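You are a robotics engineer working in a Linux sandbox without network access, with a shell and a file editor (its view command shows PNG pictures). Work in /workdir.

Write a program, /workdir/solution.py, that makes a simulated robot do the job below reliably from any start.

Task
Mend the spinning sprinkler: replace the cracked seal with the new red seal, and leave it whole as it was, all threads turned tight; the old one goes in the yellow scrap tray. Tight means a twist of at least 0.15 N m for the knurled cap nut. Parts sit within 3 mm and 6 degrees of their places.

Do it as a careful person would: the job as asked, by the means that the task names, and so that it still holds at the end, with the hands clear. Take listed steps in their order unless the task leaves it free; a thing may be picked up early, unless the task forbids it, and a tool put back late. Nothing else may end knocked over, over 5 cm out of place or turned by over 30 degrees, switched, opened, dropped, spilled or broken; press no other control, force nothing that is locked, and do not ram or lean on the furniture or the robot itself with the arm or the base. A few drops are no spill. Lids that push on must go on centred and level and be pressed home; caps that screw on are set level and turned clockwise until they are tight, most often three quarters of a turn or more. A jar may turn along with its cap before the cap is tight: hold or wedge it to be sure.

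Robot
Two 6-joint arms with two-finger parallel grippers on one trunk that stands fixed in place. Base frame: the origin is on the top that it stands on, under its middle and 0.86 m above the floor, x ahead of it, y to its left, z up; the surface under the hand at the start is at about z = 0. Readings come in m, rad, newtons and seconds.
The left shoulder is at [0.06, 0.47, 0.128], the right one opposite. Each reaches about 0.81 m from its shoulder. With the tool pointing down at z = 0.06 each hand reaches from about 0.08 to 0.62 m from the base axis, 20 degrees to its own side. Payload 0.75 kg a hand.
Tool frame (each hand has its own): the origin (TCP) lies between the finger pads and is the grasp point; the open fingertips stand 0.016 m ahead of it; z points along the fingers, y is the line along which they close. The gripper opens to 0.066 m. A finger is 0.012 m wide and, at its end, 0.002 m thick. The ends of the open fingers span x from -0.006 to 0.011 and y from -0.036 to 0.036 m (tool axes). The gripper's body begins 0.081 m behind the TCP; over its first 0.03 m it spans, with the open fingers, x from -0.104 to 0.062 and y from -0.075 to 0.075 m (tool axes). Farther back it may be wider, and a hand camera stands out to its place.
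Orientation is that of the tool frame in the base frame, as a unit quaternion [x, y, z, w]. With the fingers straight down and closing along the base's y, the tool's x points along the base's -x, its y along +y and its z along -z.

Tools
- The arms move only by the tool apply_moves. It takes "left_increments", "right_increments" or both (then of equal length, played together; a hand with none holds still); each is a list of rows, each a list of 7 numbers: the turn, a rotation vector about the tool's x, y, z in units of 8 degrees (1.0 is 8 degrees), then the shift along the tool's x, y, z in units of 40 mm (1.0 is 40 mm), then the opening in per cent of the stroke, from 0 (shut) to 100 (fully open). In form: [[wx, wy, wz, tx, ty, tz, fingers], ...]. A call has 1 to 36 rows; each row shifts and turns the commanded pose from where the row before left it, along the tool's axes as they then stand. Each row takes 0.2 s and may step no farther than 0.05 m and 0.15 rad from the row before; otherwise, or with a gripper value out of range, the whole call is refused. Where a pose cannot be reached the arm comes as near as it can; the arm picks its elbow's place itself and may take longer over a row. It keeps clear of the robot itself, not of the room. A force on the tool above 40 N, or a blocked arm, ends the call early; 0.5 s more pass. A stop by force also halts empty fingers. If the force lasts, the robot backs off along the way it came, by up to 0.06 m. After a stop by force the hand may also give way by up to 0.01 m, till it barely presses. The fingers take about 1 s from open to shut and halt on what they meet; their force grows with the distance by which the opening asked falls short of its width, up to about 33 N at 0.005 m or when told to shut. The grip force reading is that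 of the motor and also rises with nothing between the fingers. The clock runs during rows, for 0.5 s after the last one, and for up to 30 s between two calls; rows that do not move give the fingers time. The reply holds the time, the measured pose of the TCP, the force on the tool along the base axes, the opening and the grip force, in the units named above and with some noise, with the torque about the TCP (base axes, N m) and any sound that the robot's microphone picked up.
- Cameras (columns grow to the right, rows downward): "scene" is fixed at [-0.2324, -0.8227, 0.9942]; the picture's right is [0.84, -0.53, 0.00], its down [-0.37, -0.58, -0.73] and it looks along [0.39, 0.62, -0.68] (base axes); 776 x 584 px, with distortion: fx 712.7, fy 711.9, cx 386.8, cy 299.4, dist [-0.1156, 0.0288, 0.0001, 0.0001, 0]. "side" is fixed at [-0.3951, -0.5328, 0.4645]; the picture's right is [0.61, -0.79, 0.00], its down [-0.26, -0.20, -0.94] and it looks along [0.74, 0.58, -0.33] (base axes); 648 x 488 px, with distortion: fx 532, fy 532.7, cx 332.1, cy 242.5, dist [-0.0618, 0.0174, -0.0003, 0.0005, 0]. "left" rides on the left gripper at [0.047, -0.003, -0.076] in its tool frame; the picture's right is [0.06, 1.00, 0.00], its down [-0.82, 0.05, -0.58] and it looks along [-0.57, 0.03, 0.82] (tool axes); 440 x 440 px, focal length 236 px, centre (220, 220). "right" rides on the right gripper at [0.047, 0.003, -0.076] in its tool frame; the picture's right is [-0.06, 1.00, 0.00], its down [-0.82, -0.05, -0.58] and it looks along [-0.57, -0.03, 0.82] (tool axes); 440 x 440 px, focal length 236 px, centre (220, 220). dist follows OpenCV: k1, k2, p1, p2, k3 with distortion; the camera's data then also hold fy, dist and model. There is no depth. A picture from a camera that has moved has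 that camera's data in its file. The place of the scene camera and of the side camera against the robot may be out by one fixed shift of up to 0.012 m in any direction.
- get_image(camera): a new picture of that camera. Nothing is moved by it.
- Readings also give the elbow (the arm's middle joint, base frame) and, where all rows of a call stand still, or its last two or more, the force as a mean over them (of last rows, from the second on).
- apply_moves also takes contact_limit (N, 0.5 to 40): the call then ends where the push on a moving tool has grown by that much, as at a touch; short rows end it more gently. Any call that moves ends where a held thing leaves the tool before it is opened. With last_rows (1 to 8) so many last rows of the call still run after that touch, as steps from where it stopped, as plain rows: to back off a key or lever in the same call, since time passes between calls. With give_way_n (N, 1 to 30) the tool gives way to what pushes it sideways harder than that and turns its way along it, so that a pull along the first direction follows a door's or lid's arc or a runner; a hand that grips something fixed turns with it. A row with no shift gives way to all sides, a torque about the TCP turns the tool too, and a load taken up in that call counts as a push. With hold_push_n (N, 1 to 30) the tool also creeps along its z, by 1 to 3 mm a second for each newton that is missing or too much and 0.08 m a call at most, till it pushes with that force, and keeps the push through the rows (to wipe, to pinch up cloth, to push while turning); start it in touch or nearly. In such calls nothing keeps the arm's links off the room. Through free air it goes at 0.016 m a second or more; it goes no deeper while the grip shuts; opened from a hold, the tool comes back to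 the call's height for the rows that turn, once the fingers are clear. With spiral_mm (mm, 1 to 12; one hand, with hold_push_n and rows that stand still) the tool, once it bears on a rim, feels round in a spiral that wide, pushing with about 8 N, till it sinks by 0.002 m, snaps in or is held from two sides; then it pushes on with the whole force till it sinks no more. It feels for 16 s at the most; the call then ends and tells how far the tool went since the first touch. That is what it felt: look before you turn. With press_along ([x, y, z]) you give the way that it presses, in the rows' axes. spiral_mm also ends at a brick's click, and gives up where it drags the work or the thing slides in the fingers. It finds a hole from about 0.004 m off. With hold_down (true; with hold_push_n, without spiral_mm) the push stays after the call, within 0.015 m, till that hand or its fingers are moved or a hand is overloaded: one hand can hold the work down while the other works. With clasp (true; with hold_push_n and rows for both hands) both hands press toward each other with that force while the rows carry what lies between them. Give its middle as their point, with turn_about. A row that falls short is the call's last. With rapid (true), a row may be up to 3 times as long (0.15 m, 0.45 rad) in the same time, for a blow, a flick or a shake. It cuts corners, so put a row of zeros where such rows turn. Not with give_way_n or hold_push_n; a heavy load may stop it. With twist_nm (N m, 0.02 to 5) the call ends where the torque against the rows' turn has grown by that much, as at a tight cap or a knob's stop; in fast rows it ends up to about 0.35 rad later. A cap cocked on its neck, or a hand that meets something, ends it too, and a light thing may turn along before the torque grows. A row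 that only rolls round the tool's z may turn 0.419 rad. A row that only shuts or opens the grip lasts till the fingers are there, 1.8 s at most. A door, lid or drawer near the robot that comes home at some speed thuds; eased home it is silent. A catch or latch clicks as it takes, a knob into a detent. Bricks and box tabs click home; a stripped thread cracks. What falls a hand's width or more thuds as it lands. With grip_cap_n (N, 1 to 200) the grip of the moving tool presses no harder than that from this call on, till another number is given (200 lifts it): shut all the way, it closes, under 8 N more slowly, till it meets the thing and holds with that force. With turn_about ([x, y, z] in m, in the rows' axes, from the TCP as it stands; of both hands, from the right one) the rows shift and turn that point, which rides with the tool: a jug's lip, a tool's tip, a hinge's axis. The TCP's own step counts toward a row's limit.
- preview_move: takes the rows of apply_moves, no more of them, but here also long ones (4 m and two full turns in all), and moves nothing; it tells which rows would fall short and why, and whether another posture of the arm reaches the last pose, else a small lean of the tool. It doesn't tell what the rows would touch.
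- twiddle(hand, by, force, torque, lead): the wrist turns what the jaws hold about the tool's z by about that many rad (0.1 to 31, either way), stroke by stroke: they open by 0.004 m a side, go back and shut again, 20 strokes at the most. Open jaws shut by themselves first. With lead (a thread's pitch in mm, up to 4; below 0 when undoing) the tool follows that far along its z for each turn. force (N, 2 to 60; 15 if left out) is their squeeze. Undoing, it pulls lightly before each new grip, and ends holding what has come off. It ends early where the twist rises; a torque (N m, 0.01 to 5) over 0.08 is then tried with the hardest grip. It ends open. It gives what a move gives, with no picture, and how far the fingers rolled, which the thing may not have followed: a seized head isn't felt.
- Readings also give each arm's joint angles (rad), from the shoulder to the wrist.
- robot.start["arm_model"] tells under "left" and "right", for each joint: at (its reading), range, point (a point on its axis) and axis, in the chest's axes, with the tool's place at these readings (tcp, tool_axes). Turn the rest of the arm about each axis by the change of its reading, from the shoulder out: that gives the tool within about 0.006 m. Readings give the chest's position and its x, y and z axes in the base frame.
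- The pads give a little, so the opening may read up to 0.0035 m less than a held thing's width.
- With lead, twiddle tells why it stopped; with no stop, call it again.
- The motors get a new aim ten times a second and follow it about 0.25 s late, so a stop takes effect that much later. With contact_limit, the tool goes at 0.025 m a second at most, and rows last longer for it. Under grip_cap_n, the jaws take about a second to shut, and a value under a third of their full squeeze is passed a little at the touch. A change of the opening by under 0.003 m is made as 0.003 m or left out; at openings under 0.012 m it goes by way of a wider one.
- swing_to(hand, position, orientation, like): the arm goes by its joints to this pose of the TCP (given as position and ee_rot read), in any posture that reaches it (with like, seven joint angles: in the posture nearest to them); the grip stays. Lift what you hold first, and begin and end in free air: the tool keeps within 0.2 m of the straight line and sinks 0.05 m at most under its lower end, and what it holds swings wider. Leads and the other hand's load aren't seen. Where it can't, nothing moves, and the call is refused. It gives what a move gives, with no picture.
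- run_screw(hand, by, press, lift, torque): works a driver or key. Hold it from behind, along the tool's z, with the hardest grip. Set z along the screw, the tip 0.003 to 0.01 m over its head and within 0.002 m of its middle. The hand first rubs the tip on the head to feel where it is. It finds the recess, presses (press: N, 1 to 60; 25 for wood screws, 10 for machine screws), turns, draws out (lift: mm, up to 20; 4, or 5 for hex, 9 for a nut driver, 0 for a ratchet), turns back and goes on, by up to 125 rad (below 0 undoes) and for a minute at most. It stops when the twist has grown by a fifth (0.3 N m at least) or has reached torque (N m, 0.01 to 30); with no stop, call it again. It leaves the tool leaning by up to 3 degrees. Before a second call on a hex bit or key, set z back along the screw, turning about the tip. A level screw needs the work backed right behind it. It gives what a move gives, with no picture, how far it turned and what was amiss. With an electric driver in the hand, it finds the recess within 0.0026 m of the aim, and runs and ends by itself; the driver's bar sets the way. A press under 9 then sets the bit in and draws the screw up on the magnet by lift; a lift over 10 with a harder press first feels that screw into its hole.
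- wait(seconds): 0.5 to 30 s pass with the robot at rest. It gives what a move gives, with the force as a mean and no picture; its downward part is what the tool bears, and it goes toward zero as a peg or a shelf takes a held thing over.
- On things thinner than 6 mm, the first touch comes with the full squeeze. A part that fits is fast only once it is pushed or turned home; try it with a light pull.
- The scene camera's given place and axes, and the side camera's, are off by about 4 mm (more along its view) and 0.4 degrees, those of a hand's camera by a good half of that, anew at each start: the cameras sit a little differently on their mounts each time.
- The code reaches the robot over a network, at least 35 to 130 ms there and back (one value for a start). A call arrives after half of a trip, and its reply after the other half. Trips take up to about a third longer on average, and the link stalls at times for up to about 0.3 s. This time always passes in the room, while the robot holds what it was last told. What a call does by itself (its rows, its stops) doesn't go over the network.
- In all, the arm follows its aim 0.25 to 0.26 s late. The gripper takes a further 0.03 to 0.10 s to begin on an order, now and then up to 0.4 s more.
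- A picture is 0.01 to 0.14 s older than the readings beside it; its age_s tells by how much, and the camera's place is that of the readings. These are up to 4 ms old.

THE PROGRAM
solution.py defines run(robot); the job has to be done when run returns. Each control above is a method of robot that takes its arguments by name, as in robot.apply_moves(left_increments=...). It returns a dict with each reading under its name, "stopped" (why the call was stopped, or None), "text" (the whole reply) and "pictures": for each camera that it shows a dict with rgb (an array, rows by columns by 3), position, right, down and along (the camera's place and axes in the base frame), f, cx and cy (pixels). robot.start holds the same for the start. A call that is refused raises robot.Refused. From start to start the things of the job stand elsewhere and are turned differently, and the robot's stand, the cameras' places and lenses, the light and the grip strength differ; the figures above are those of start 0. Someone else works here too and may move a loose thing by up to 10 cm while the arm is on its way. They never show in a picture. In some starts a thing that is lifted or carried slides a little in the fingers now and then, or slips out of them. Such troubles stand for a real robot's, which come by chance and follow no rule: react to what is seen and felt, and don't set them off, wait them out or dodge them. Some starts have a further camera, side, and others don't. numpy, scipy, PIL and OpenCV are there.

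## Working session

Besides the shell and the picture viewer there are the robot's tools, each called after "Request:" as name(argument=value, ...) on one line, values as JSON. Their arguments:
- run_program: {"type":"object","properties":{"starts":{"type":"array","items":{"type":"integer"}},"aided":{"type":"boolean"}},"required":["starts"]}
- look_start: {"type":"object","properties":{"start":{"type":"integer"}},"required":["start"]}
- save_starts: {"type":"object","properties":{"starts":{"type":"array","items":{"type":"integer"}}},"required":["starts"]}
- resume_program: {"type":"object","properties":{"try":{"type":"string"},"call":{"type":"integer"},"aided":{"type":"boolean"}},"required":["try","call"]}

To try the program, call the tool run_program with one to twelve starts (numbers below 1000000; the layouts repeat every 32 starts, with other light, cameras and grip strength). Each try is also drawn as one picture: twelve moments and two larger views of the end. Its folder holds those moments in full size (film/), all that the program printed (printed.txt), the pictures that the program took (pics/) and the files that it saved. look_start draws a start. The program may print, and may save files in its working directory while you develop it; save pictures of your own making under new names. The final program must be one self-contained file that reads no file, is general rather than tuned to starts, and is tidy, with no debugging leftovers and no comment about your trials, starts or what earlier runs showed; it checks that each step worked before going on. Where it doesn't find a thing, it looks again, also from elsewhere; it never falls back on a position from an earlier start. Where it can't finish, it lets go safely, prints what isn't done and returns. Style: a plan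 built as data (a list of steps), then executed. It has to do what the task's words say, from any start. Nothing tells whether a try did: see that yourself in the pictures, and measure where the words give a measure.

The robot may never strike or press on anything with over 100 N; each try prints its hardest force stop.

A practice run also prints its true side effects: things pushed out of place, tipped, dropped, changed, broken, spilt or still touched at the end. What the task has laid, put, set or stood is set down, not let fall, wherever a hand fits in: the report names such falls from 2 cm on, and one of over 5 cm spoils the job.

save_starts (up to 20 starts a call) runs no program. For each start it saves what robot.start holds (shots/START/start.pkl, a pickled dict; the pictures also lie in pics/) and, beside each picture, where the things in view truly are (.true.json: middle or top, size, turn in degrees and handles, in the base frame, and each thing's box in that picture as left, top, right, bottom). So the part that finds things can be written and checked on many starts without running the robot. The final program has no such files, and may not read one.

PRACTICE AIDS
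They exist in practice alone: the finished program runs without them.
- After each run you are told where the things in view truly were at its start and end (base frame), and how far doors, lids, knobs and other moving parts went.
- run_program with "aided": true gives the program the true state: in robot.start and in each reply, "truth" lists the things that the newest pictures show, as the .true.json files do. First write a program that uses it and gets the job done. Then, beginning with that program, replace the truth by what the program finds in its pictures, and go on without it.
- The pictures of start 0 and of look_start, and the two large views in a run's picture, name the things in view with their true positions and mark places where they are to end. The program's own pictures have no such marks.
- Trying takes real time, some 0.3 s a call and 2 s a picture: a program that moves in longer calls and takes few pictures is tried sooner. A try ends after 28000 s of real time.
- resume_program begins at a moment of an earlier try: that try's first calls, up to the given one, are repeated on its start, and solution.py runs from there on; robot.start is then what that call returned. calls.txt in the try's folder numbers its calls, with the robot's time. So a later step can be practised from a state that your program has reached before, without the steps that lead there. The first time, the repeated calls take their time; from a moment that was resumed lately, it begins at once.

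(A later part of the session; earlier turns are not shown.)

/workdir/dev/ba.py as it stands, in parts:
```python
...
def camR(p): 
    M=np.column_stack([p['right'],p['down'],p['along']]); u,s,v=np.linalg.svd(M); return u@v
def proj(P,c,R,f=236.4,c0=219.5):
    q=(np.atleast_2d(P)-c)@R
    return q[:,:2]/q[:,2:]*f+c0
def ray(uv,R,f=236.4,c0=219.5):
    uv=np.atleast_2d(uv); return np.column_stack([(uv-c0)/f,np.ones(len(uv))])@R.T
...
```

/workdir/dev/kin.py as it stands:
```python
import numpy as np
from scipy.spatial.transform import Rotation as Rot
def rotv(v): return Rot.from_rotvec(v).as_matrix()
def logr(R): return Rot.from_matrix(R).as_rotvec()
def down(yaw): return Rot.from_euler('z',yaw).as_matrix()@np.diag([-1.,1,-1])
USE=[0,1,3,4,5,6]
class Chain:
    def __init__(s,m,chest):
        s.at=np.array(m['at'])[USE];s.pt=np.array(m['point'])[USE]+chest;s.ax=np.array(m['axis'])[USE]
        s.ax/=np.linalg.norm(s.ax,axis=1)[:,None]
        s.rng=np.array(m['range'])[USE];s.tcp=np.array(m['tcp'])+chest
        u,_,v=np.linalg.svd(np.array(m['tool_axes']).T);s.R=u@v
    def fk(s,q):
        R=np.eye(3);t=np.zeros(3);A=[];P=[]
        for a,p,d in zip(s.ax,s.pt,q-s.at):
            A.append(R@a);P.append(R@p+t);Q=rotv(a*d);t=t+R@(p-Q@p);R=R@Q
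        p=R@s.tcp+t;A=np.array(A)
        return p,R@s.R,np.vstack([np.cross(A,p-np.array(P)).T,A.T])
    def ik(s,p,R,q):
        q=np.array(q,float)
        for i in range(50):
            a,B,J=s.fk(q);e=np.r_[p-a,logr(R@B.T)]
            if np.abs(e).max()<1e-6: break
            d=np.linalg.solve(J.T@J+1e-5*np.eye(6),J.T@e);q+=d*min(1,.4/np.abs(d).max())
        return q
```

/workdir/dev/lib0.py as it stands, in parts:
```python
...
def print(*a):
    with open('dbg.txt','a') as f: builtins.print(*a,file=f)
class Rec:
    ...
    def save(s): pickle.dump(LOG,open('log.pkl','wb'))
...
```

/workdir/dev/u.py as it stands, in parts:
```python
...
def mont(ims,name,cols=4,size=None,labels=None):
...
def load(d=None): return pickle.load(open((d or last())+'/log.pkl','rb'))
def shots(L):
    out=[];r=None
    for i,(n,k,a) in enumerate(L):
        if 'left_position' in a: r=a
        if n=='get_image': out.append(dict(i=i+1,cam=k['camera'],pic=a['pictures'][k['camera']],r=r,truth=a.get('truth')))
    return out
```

View /workdir/v.png

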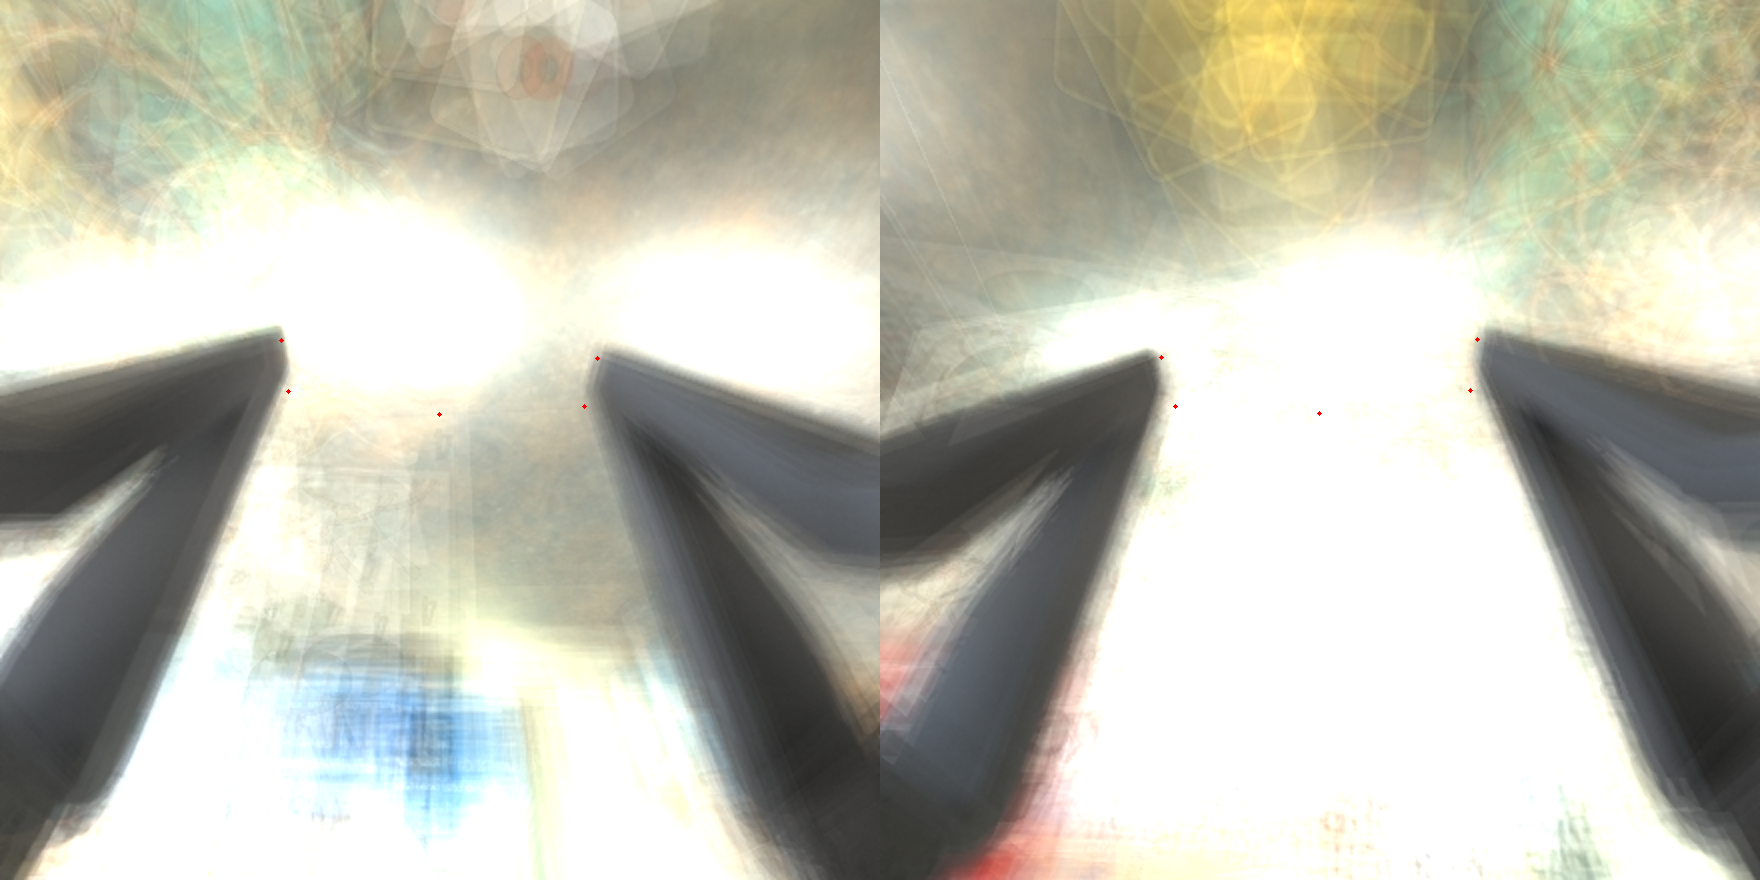

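View /workdir/v2.png

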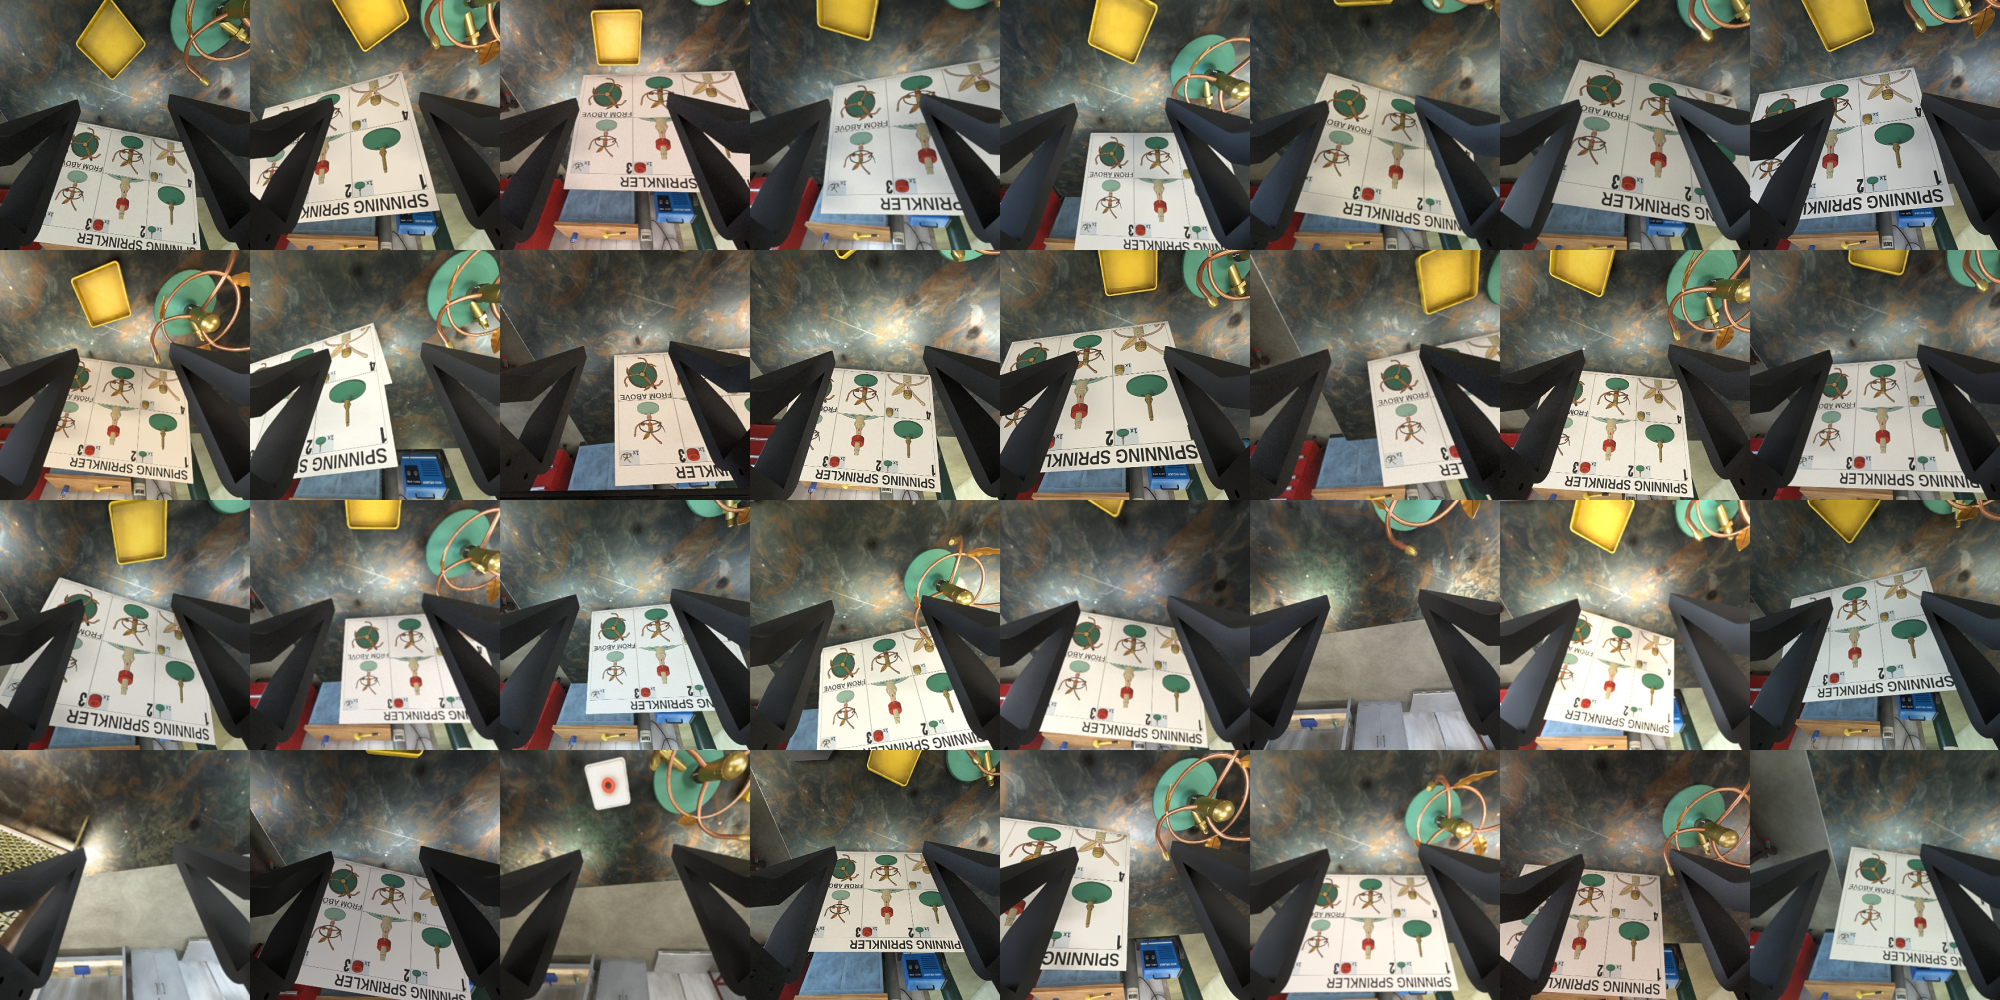

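```bash
cd /workdir && cat > dev/fing.py <<'E'
import sys;sys.path.insert(0,'dev')
from u import *
from kin import *
from ba import *
np.set_printoptions(suppress=True,linewidth=160,precision=2)
D=[]
CAM={}
for h,sg in (('left',1),('right',-1)):
    M=np.array([[.0599*sg,.9982,0],[-.8165,.049*sg,-.5752],[-.5742,.0345*sg,.818]]).T;u,_,v=np.linalg.svd(M)
    CAM[h]=(np.array([.047,-.0028*sg,-.0755]),u@v)
    for s in range(32):
        S=pickle.load(open(f'shots/{s}/start.pkl','rb'));D.append((s*2+(h=='right'),h,S['pictures'][h]['rgb'],S[h+'_width']))
for run,s in (('007_start0',0),('009_start3',3)):
    T=[]
    for x in shots(load('runs/'+run)):
        h=x['cam']
        if h in CAM:
            if x['r'][h+'_grip_force']<5 and x['r'][h+'_width']>.01: D.append((s*2+(h=='right'),h,x['pic']['rgb'],x['r'][h+'_width']))
            if h=='right':
                R=camR(x['pic'])@CAM[h][1].T;T.append(R.T@(x['pic']['position']-x['r'][h+'_position']))
    print(np.mean(T,0)*1e3,np.std(T,0)*1e3)
D=[(k,h,cv2.GaussianBlur(np.sqrt(im.astype(np.float32)),(0,0),.8),w) for k,h,im,w in D]
# polyline: outer-front far, tip front, tip back, inner-back far  (x, y beyond half width, z)
m0=np.array([[20,12,-15],[6,1,16],[-4,1,16],[-8,4,-35.]])
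def pts(m,w):
    out=[];tan=[]
    for sg in (1,-1):
        Q=(m*1e-3+[0,w/2,0])*[1,sg,1]
        for i,t in ((0,np.linspace(.25,.92,14)),(1,np.linspace(.3,.7,3)),(2,np.linspace(.06,1,20))):
            out.append(Q[i]+t[:,None]*(Q[i+1]-Q[i]));tan.append(np.tile(Q[i+1]-Q[i],(len(t),1)))
    return np.vstack(out),np.vstack(tan)
def prof(im,uv,n,reach):
    s=np.arange(-reach-1,reach+1.01,.5);g=(uv[:,None]+s[None,:,None]*n[:,None]).astype(np.float32)
    v=cv2.remap(im,g[...,0],g[...,1],cv2.INTER_LINEAR,borderMode=cv2.BORDER_REPLICATE)
    return s[2:-2],np.maximum((v[:,4:]-v[:,:-4]).sum(2),-.5*(v[:,4:]-v[:,:-4]).sum(2))
# first guess from the mean picture
c,R=CAM['right']
def back(uv,y):
    d=ray(np.array(uv,float),R)[0];return (c+d*((y-c[1])/d[1]))
g=lambda u,v,y:(back(((u-880)/2,v/2),-(.033+y*1e-3))*[1,-1,1]-[0,.033,0])*1e3
m0=np.array([g(1000,399,14),g(1158,349,1),g(1165,385,1),g(1083,680,4)]);print(m0)
m=m0.copy();dl=np.zeros((64,3))
for it,reach in enumerate((16,6,3,2)):
    obs=[]
    for k,h,im,w in D:
        c,R=CAM[h];P,T=pts(m,w);uv=proj(P,c+dl[k]*1e-3,R);t=proj(P+T*.01,c+dl[k]*1e-3,R)-uv;n=t[:,::-1]*[1,-1];n/=np.linalg.norm(n,axis=1)[:,None];n[:37]*=-1
        s,p=prof(im,uv,n,reach);j=p[:,1:-1].argmax(1)+1;a,b,e=[p[np.arange(len(p)),j+i] for i in (-1,0,1)]
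        o=s[j]+np.clip(.25*(a-e)/np.minimum(a-2*b+e,-1e-6),-.5,.5)
        obs.append((k,h,w,uv+o[:,None]*n,n,np.clip(b/4,0,1)))
    def res(x):
        m=x[:12].reshape(4,3);dl=x[12:].reshape(64,3)
        return np.concatenate([((proj(pts(m,w)[0],CAM[h][0]+dl[k]*1e-3,CAM[h][1])-uv)*n).sum(1)*wt for k,h,w,uv,n,wt in obs]+[dl.ravel()*.03,dl.mean(0)*3,(m-m0).ravel()*(.02 if it else 1)])
    s=least_squares(res,np.r_[m.ravel(),dl.ravel()],loss='cauchy',f_scale=1.5 if it==0 else .4,max_nfev=15);m=s.x[:12].reshape(4,3);dl=s.x[12:].reshape(64,3)
    print(np.percentile(abs(s.fun),[50,75,90]))
print(m,dl.mean(0),dl.std(0),abs(dl).max(0),dl[0::2].mean(0),dl[1::2].mean(0),dl[1],dl[7])
np.save('dev/dl.npy',dl)
E
time python3 dev/fing.py
```

```text
[ 46.88   3.2  -75.52] [0.13 0.13 0.19]
[ 46.8    3.05 -75.34] [0.11 0.07 0.09]
[[ 14.12  14.   -14.18]
 [  6.84   1.    17.99]
 [ -0.96   1.    16.36]
 [-21.54   4.   -38.05]]
[0.23 0.53 6.12]
[0.15 0.29 0.58]
[0.13 0.27 0.43]
[0.11 0.22 0.36]
[[  0.84 -15.82  53.84]
 [  7.56   0.99  18.67]
 [ -1.62   0.02  16.09]
 [ -7.83   1.74  -0.92]] [ 0.   -0.13 -0.  ] [1.76 1.58 2.23] [4.43 4.49 6.78] [-0.03 -0.2  -0.21] [ 0.03 -0.06  0.21] [0.32 1.08 0.49] [-0.65  0.17  1.78]
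real	1m20.376s
user	1m30.880s
sys	0m0.592s
```

```bash
cd /workdir && sed -i 's/(m-m0).ravel()\*(.02 if it else 1)/(m-m0).ravel()*np.array([.1,.1,50,.1,.1,.1,.1,.1,.1,.1,.1,50])*(1 if it else 10)/' dev/fing.py && python3 - <<'E'
s=open('/workdir/dev/fing.py').read()
s=s.replace("""[((proj(pts(m,w)[0],CAM[h][0]+dl[k]*1e-3,CAM[h][1])-uv)*n).sum(1)*wt for k,h,w,uv,n,wt in obs]""","""[dist(PW[w],CAM[h][0]+dl[k]*1e-3,CAM[h][1],uv)*wt for PW in [{w:pts(m,w) for w in set(o[2] for o in obs)}] for k,h,w,uv,n,wt in obs]""")
s=s.replace("m=m0.copy()","""def dist(PT,c,R,uv):
    a=proj(PT[0],c,R);t=proj(PT[0]+PT[1]*.01,c,R)-a;t/=np.linalg.norm(t,axis=1)[:,None];d=uv-a
    return d[:,0]*t[:,1]-d[:,1]*t[:,0]
m=m0.copy()""")
s+="""
out=[]
for k,h,im,w in D[:3]+D[64:65]+D[-3:]+D[40:41]:
    v=cv2.resize(np.clip(im*20,0,255).astype(np.uint8),None,fx=2,fy=2)
    for a,b in proj(pts(m,w)[0],CAM[h][0]+dl[k]*1e-3,CAM[h][1]): cv2.circle(v,(int(a*2+1),int(b*2+1)),1,(255,0,0),-1)
    out.append(v[280:720,100:780])
mont(out[2:],'v.png',3)
"""
open('/workdir/dev/fing.py','w').write(s)
E
time python3 dev/fing.py
```

```text
[ 46.88   3.2  -75.52] [0.13 0.13 0.19]
[ 46.8    3.05 -75.34] [0.11 0.07 0.09]
[[ 14.12  14.   -14.18]
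 [  6.84   1.    17.99]
 [ -0.96   1.    16.36]
 [-21.54   4.   -38.05]]
[0.26 0.63 6.1 ]
[0.15 0.3  0.6 ]
[0.14 0.28 0.44]
[0.13 0.27 0.41]
[[ 13.76  16.95 -14.18]
 [  7.38   1.13  19.1 ]
 [ -1.86   0.17  16.57]
 [-20.86   5.27 -38.05]] [ 0.   -0.12 -0.  ] [1.75 1.58 2.22] [4.41 4.48 6.9 ] [-0.03 -0.22 -0.21] [ 0.03 -0.01  0.21] [0.29 1.1  0.56] [-0.7   0.18  1.9 ]
real	0m31.322s
user	0m40.785s
sys	0m0.499s
```

View /workdir/v.png

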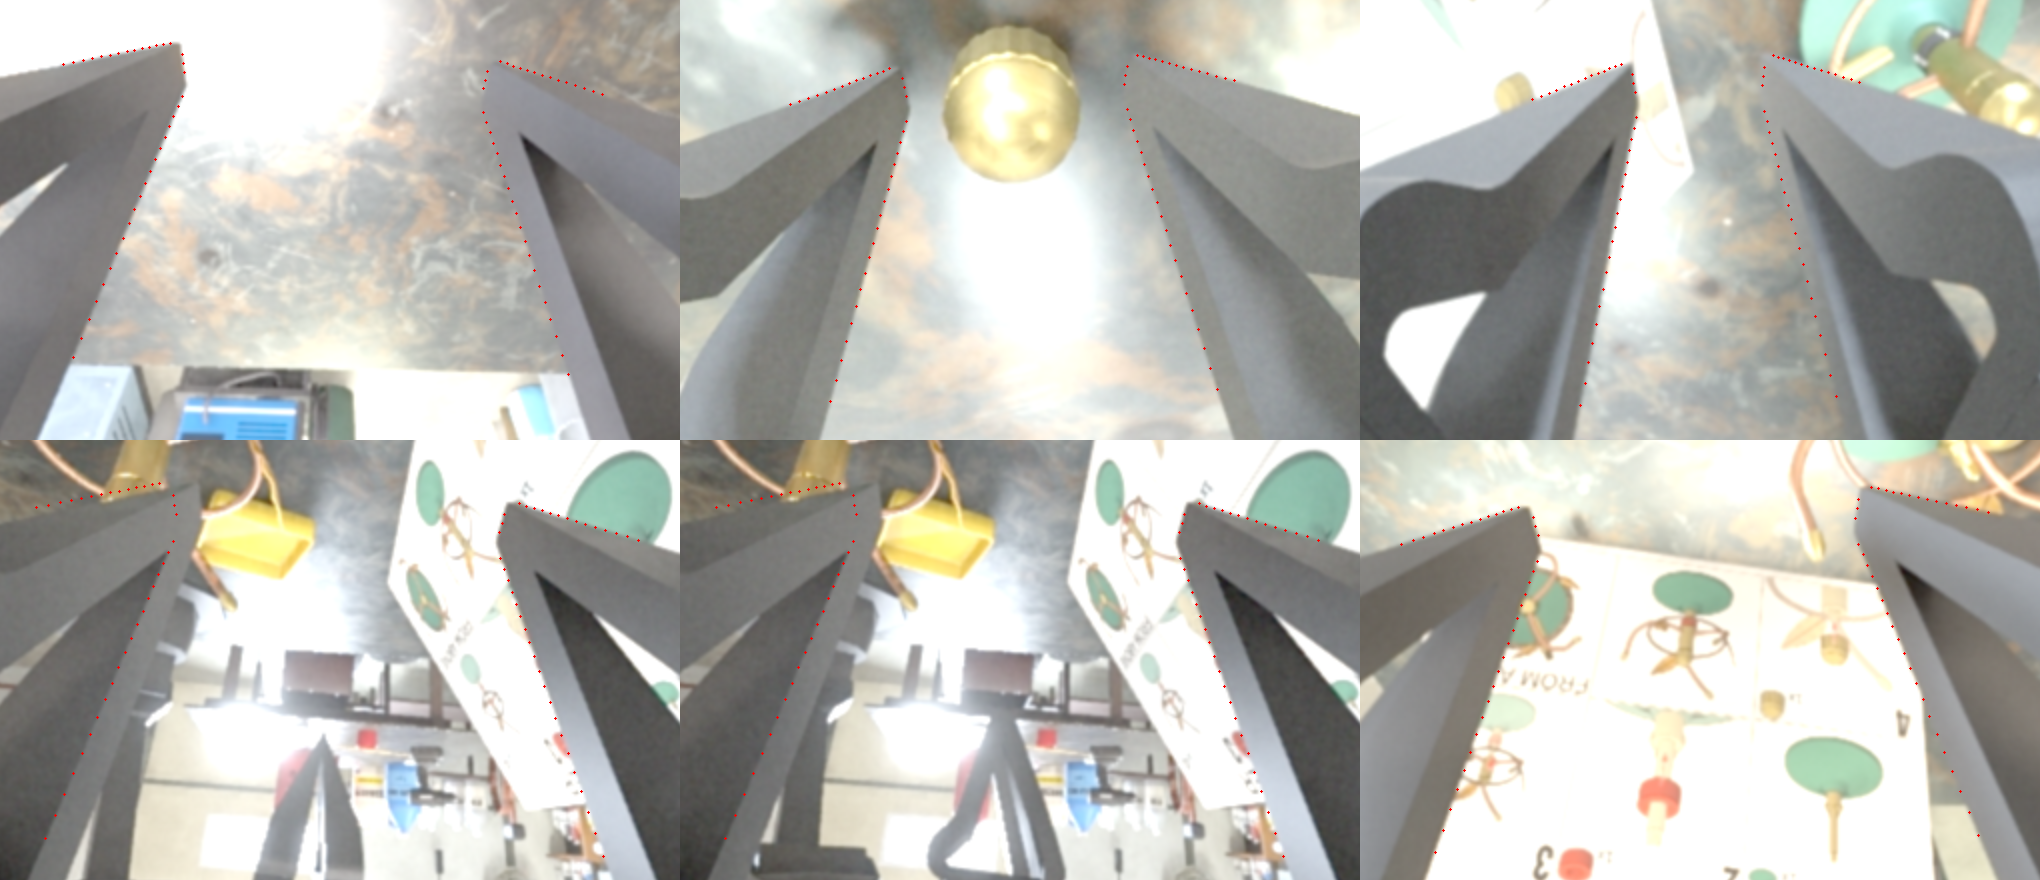

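```bash
cd /workdir && cat > dev/col.py <<'E'
import sys;sys.path.insert(0,'dev')
from u import *
from ba import *
np.set_printoptions(suppress=True,linewidth=160,precision=2)
def pj(p,P):
    q=(P-p['position'])@camR(p);x=q[:,:2]/q[:,2:];r=(x**2).sum(1)[:,None];k=p['dist']
    return x*(1+k[0]*r+k[1]*r*r)*[p['f'],p['fy']]+[p['cx'],p['cy']]
C={k:[] for k in ('foot','red','tray','nut','table','dish')}
rng=np.random.default_rng(0)
for s in range(32):
    S=pickle.load(open(f'shots/{s}/start.pkl','rb'))
    for c in ('scene','side','left','right'):
        p=S['pictures'][c];im=cv2.GaussianBlur(p['rgb'].astype(np.float32),(0,0),.7)
        T={t['name']:t for t in json.load(open(f'shots/{s}/pics/000_{c}.true.json'))['things'] if 'box' in t}
        for n,k,f,fr in (('sprinkler foot','foot',[-1,1,0],.25),('red seal','red',[1,-1,0],.3),('yellow scrap tray','tray',[.5,.5,-1],.3),('knurled cap nut','nut',[0,1,-1],.6)):
            if n in T:
                b=T[n]['box'];x=im[b[1]:b[3],b[0]:b[2]].reshape(-1,3)
                if len(x)<30 or min(b)<2 or (c in('left','right') and max(b)>437): continue
                v=x@f/(x.sum(1)+20);C[k].append(np.median(x[np.argsort(-v)[:int(len(x)*fr)]],0))
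        if c in('left','right') and not any(t['box'][1]<170 for t in T.values()): C['table']+=list(im[:160,100:340].reshape(-1,3)[::20])
for k,v in C.items():
    if not v: continue
    v=np.array(v);S=v.sum(1)+20;print(k,len(v))
    for n,f in (('g-r',[-1,1,0]),('g-b',[0,1,-1]),('r-b',[1,0,-1])): print('   ',n,np.percentile(v@f/S,[0.5,5,25,50,75,95,99.5]))
    print('    sum',np.percentile(S,[.5,5,50,95,99.5]))
E
python3 dev/col.py
```

```text
foot 80
    g-r [0.12 0.13 0.14 0.14 0.15 0.16 0.17]
    g-b [0.04 0.04 0.06 0.06 0.07 0.08 0.1 ]
    r-b [-0.12 -0.12 -0.09 -0.08 -0.06 -0.05 -0.03]
    sum [261.45 330.47 398.56 512.29 582.13]
red 69
    g-r [-0.44 -0.41 -0.39 -0.37 -0.33 -0.28 -0.23]
    g-b [0.05 0.06 0.06 0.07 0.08 0.09 0.1 ]
    r-b [0.3  0.34 0.4  0.44 0.47 0.51 0.52]
    sum [152.49 198.91 274.31 422.4  474.13]
tray 64
    g-r [-0.13 -0.12 -0.11 -0.1  -0.08 -0.07 -0.04]
    g-b [0.2  0.23 0.24 0.27 0.28 0.29 0.29]
    r-b [0.25 0.31 0.33 0.36 0.39 0.41 0.42]
    sum [227.61 266.62 345.57 449.8  505.43]
nut 78
    g-r [-0.11 -0.09 -0.07 -0.06 -0.05 -0.03 -0.02]
    g-b [0.12 0.13 0.15 0.16 0.17 0.18 0.19]
    r-b [0.14 0.17 0.2  0.23 0.24 0.27 0.28]
    sum [197.86 218.53 310.64 422.23 468.28]
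table 23040
    g-r [-0.08 -0.06 -0.02 -0.    0.01  0.03  0.05]
    g-b [-0.01  0.    0.02  0.03  0.04  0.07  0.09]
    r-b [-0.04 -0.02  0.01  0.03  0.06  0.12  0.16]
    sum [137.09 165.4  290.68 629.41 754.59]
```

```bash
cd /workdir && ls -la . dev runs && cat dev/lib0.py && cat dev/u.py
```

```text
.:
total 15984
drwxr-xr-x  7 agent agent    4096 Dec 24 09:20 .
drwxr-xr-x 22 root  root     4096 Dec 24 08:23 ..
drwxr-xr-x  2 agent agent    4096 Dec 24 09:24 dev
-rw-r--r--  1 agent agent 4888303 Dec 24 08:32 m0.png
-rw-r--r--  1 agent agent 4904013 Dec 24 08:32 m1.png
-rw-r--r--  1 agent agent 2093285 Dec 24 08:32 m2.png
drwxr-xr-x  2 agent agent    4096 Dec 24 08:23 pics
drwxr-xr-x 13 agent agent    4096 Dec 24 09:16 runs
drwxr-xr-x 34 agent agent    4096 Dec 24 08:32 shots
-rw-r--r--  1 agent agent    6546 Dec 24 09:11 solution.py
drwxr-xr-x  3 agent agent    4096 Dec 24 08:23 start0
-rw-r--r--  1 agent agent     710 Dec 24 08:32 tab.py
-rw-r--r--  1 agent agent 1319691 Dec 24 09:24 v.png
-rw-r--r--  1 agent agent 3103928 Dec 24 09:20 v2.png

dev:
total 48
drwxr-xr-x 2 agent agent 4096 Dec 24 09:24 .
drwxr-xr-x 7 agent agent 4096 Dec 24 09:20 ..
-rw-r--r-- 1 agent agent 2828 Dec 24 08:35 ba.py
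-rw-r--r-- 1 agent agent 3006 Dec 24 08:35 ba0.pkl
-rw-r--r-- 1 agent agent 1577 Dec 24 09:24 col.py
-rw-r--r-- 1 agent agent 1664 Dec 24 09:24 dl.npy
-rw-r--r-- 1 agent agent 2073 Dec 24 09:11 e.py
-rw-r--r-- 1 agent agent 3744 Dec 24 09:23 fing.py
-rw-r--r-- 1 agent agent 1157 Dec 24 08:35 kin.py
-rw-r--r-- 1 agent agent 4473 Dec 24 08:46 lib0.py
-rw-r--r-- 1 agent agent 1599 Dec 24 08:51 u.py

runs:
total 52
drwxr-xr-x 13 agent agent 4096 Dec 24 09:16 .
drwxr-xr-x  7 agent agent 4096 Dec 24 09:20 ..
drwxr-xr-x  4 agent agent 4096 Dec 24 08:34 003_start0
drwxr-xr-x  4 agent agent 4096 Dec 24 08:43 004_start0
drwxr-xr-x  4 agent agent 4096 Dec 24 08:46 005_start0
drwxr-xr-x  4 agent agent 4096 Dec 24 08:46 005_start1
drwxr-xr-x  4 agent agent 4096 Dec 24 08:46 005_start11
drwxr-xr-x  4 agent agent 4096 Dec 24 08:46 005_start6
drwxr-xr-x  4 agent agent 4096 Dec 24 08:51 006_start0
drwxr-xr-x  4 agent agent 4096 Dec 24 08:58 007_start0
drwxr-xr-x  4 agent agent 4096 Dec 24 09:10 008_start0
drwxr-xr-x  4 agent agent 4096 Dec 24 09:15 009_start3
drwxr-xr-x  4 agent agent 4096 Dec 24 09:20 010_start0
import numpy as np, pickle, time, cv2
from scipy.spatial.transform import Rotation as Rot
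np.set_printoptions(suppress=True,linewidth=200)
def rotv(v): return Rot.from_rotvec(v).as_matrix()
def logr(R): return Rot.from_matrix(R).as_rotvec()
def down(yaw): return rotv([0,0,yaw])@np.diag([-1.,1,-1])
USE=[0,1,3,4,5,6]
LOG=[]
import builtins
def print(*a):
    with open('dbg.txt','a') as f: builtins.print(*a,file=f)
class Rec:
    def __init__(s,robot): s.robot=robot; s.start=robot.start; s.Refused=robot.Refused; s.last=robot.start; s.n=0
    def __getattr__(s,name):
        def f(**k):
            r=getattr(s.robot,name)(**k); s.n+=1
            LOG.append((name,k,{a:(v if a!='pictures' else {c:dict(q) for c,q in v.items()}) for a,v in r.items()}))
            if 'left_position' in r: s.last=r
            return r
        return f
    def save(s): pickle.dump(LOG,open('log.pkl','wb'))
class Chain:
    def __init__(s,m,chest):
        s.at=np.array(m['at'])[USE];s.pt=np.array(m['point'])[USE]+chest;s.ax=np.array(m['axis'])[USE]
        s.ax/=np.linalg.norm(s.ax,axis=1)[:,None]
        s.rng=np.array(m['range'])[USE];s.tcp=np.array(m['tcp'])+chest
        u,_,v=np.linalg.svd(np.array(m['tool_axes']).T);s.R=u@v
    def fk(s,q):
        R=np.eye(3);t=np.zeros(3);A=[];P=[]
        for a,p,Q in zip(s.ax,s.pt,rotv(s.ax*(q-s.at)[:,None])):
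            A.append(R@a);P.append(R@p+t);t=t+R@(p-Q@p);R=R@Q
        p=R@s.tcp+t;A=np.array(A)
        return p,R@s.R,np.vstack([np.cross(A,p-np.array(P)).T,A.T])
    def ik(s,p,R,q):
        q=np.array(q,float)
        for i in range(50):
            a,B,J=s.fk(q);e=np.r_[p-a,logr(R@B.T)]
            if np.abs(e).max()<1e-6: break
            d=np.linalg.solve(J.T@J+1e-5*np.eye(6),J.T@e);q+=d*min(1,.4/np.abs(d).max())
        return q
HALF=np.array([2,19,7,2,2,1.5])*1e-3
SAG=np.array([0,-20,-10,0,0,0])*1e-3
class Arm:
    def __init__(s,rb,h,model):
        s.rb=rb;s.h=h;s.ch=Chain(model[h],np.array([0,0,.128]));s.slack=np.zeros(6);s.g=100
    def pose(s):
        r=s.rb.last; return np.array(r[s.h+'_position']),Rot.from_quat(r[s.h+'_ee_rot']).as_matrix()
    def q(s):
        r=s.rb.last;q=np.array(r[s.h+'_joint angles'])[USE];p,R,J=s.ch.fk(q);J=J[:3]
        return q+J.T@np.linalg.solve(J@J.T+.05*np.eye(3),r[s.h+'_position']-p)
    def jrows(s,C):
        P=[s.ch.fk(c+SAG)[:2] for c in C]
        return [[float(x) for x in np.r_[np.degrees(logr(A.T@B))/8,A.T@(b-a)/.04,s.g]] for (a,A),(b,B) in zip(P,P[1:])]
    def move(s,p1,R1,step=.03,astep=.13,rest=1,**kw):
        p0,R0=s.pose();q0=s.q();w=logr(R1@R0.T)
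        n=int(max(1,np.ceil(np.linalg.norm(p1-p0)/step),np.ceil(np.linalg.norm(w)/astep)))
        Q=[q0]
        for i in range(1,n+1): Q.append(s.ch.ik(p0+(p1-p0)*i/n,rotv(w*i/n)@R0,Q[-1]))
        sl=s.slack.copy();C=[q0+sl];ref=q0.copy()
        for i in range(n):
            d=Q[i+1]-ref;mv=abs(d)>.0007
            new=np.where(mv,np.sign(d)*HALF,sl);ref=np.where(mv,Q[i+1],ref)
            if i==0 and abs(new-sl).max()>.008: C+=[q0+(sl+new)/2,q0+new]
            sl=new;C.append(Q[i+1]+sl)
        P=[s.ch.fk(c+SAG)[:2] for c in C];rows=[]
        for (a,A),(b,B) in zip(P,P[1:]): rows.append([float(x) for x in np.r_[np.degrees(logr(A.T@B))/8,A.T@(b-a)/.04,s.g]])
        rows+=[[0,0,0,0,0,0,s.g]]*rest
        for i in range(0,len(rows),36):
            r=s.rb.apply_moves(**{s.h+'_increments':rows[i:i+36]},**kw)
            if r['stopped']: break
        s.raw=C[-1]-s.q()
        s.slack=np.clip(s.raw,-HALF,HALF)
        return r
    def go(s,p,R,tol=.0006,n=6,**k):
        for i in range(n):
            r=s.move(p,R,**k);a,A=s.pose()
            e=np.linalg.norm(a-p);ea=np.linalg.norm(logr(A@R.T))
            print('   go',i,np.round((a-p)*1e3,1),np.round(np.degrees(logr(A@R.T)),2),np.round(s.raw*1e3),r['stopped'] or '')
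            if e<tol and ea<.008: break
        return r
    def grip(s,g,**k):
        s.g=float(g); return s.rb.apply_moves(**{s.h+'_increments':[[0,0,0,0,0,0,s.g]]*2},**k)
def tr(r,*names):
    return [(t['name'][-6:],t['centre'],t['yaw'],t['tilt'],t['foot_top_z']) for t in r.get('truth',[]) if 'centre' in t and any(n in t['name'] for n in names)]
def brief(r,h):
    std=('time_s','left_','right_','chest')
    return [r['time_s'],r[h+'_position'],r[h+'_wrist_force'],r[h+'_moment'],r[h+'_width'],r[h+'_grip_force'],r[h+'_joint angles'][-1],r['stopped'],[l for l in r['text'].split('\n') if not l.startswith(std) and 'allow a turn' not in l]]
import numpy as np, pickle, cv2, glob, json, os
from PIL import Image
def mont(ims,name,cols=4,size=None,labels=None):
    ims=[np.ascontiguousarray(i) for i in ims]
    if size: ims=[cv2.resize(i,size,interpolation=cv2.INTER_CUBIC if size[0]>i.shape[1] else cv2.INTER_AREA) for i in ims]
    h,w=ims[0].shape[:2]; n=(len(ims)+cols-1)//cols
    W=np.zeros((n*h,cols*w,3),np.uint8)
    for k,i in enumerate(ims):
        if i.ndim==2: i=np.dstack([i]*3)
        i=i.copy()
        if labels: cv2.putText(i,str(labels[k]),(4,14),0,0.5,(255,255,0),1)
        W[k//cols*h:k//cols*h+h,k%cols*w:k%cols*w+w]=i
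    Image.fromarray(W).save(name)
def plot(series,size=(400,220),title='',xs=None):
    im=np.full((size[1],size[0],3),255,np.uint8);lo=min(np.min(s) for s in series);hi=max(np.max(s) for s in series)+1e-9
    cols=[(0,0,0),(255,0,0),(0,150,0),(0,0,255),(200,120,0),(200,0,200),(0,170,170),(120,120,120),(90,0,0)]
    for k,s in enumerate(series):
        x=np.linspace(5,size[0]-5,len(s));y=size[1]-5-(np.array(s)-lo)/(hi-lo)*(size[1]-25)
        cv2.polylines(im,[np.stack([x,y],1).astype(np.int32)],False,cols[k%9],1,cv2.LINE_AA)
    cv2.putText(im,f'{title} [{lo:.1f},{hi:.1f}]',(4,14),0,.45,(0,0,0),1);return im
def last(n=1): return sorted(glob.glob('/workdir/runs/*'))[-n]
def load(d=None): return pickle.load(open((d or last())+'/log.pkl','rb'))
def shots(L):
    out=[];r=None
    for i,(n,k,a) in enumerate(L):
        if 'left_position' in a: r=a
        if n=='get_image': out.append(dict(i=i+1,cam=k['camera'],pic=a['pictures'][k['camera']],r=r,truth=a.get('truth')))
    return out
```

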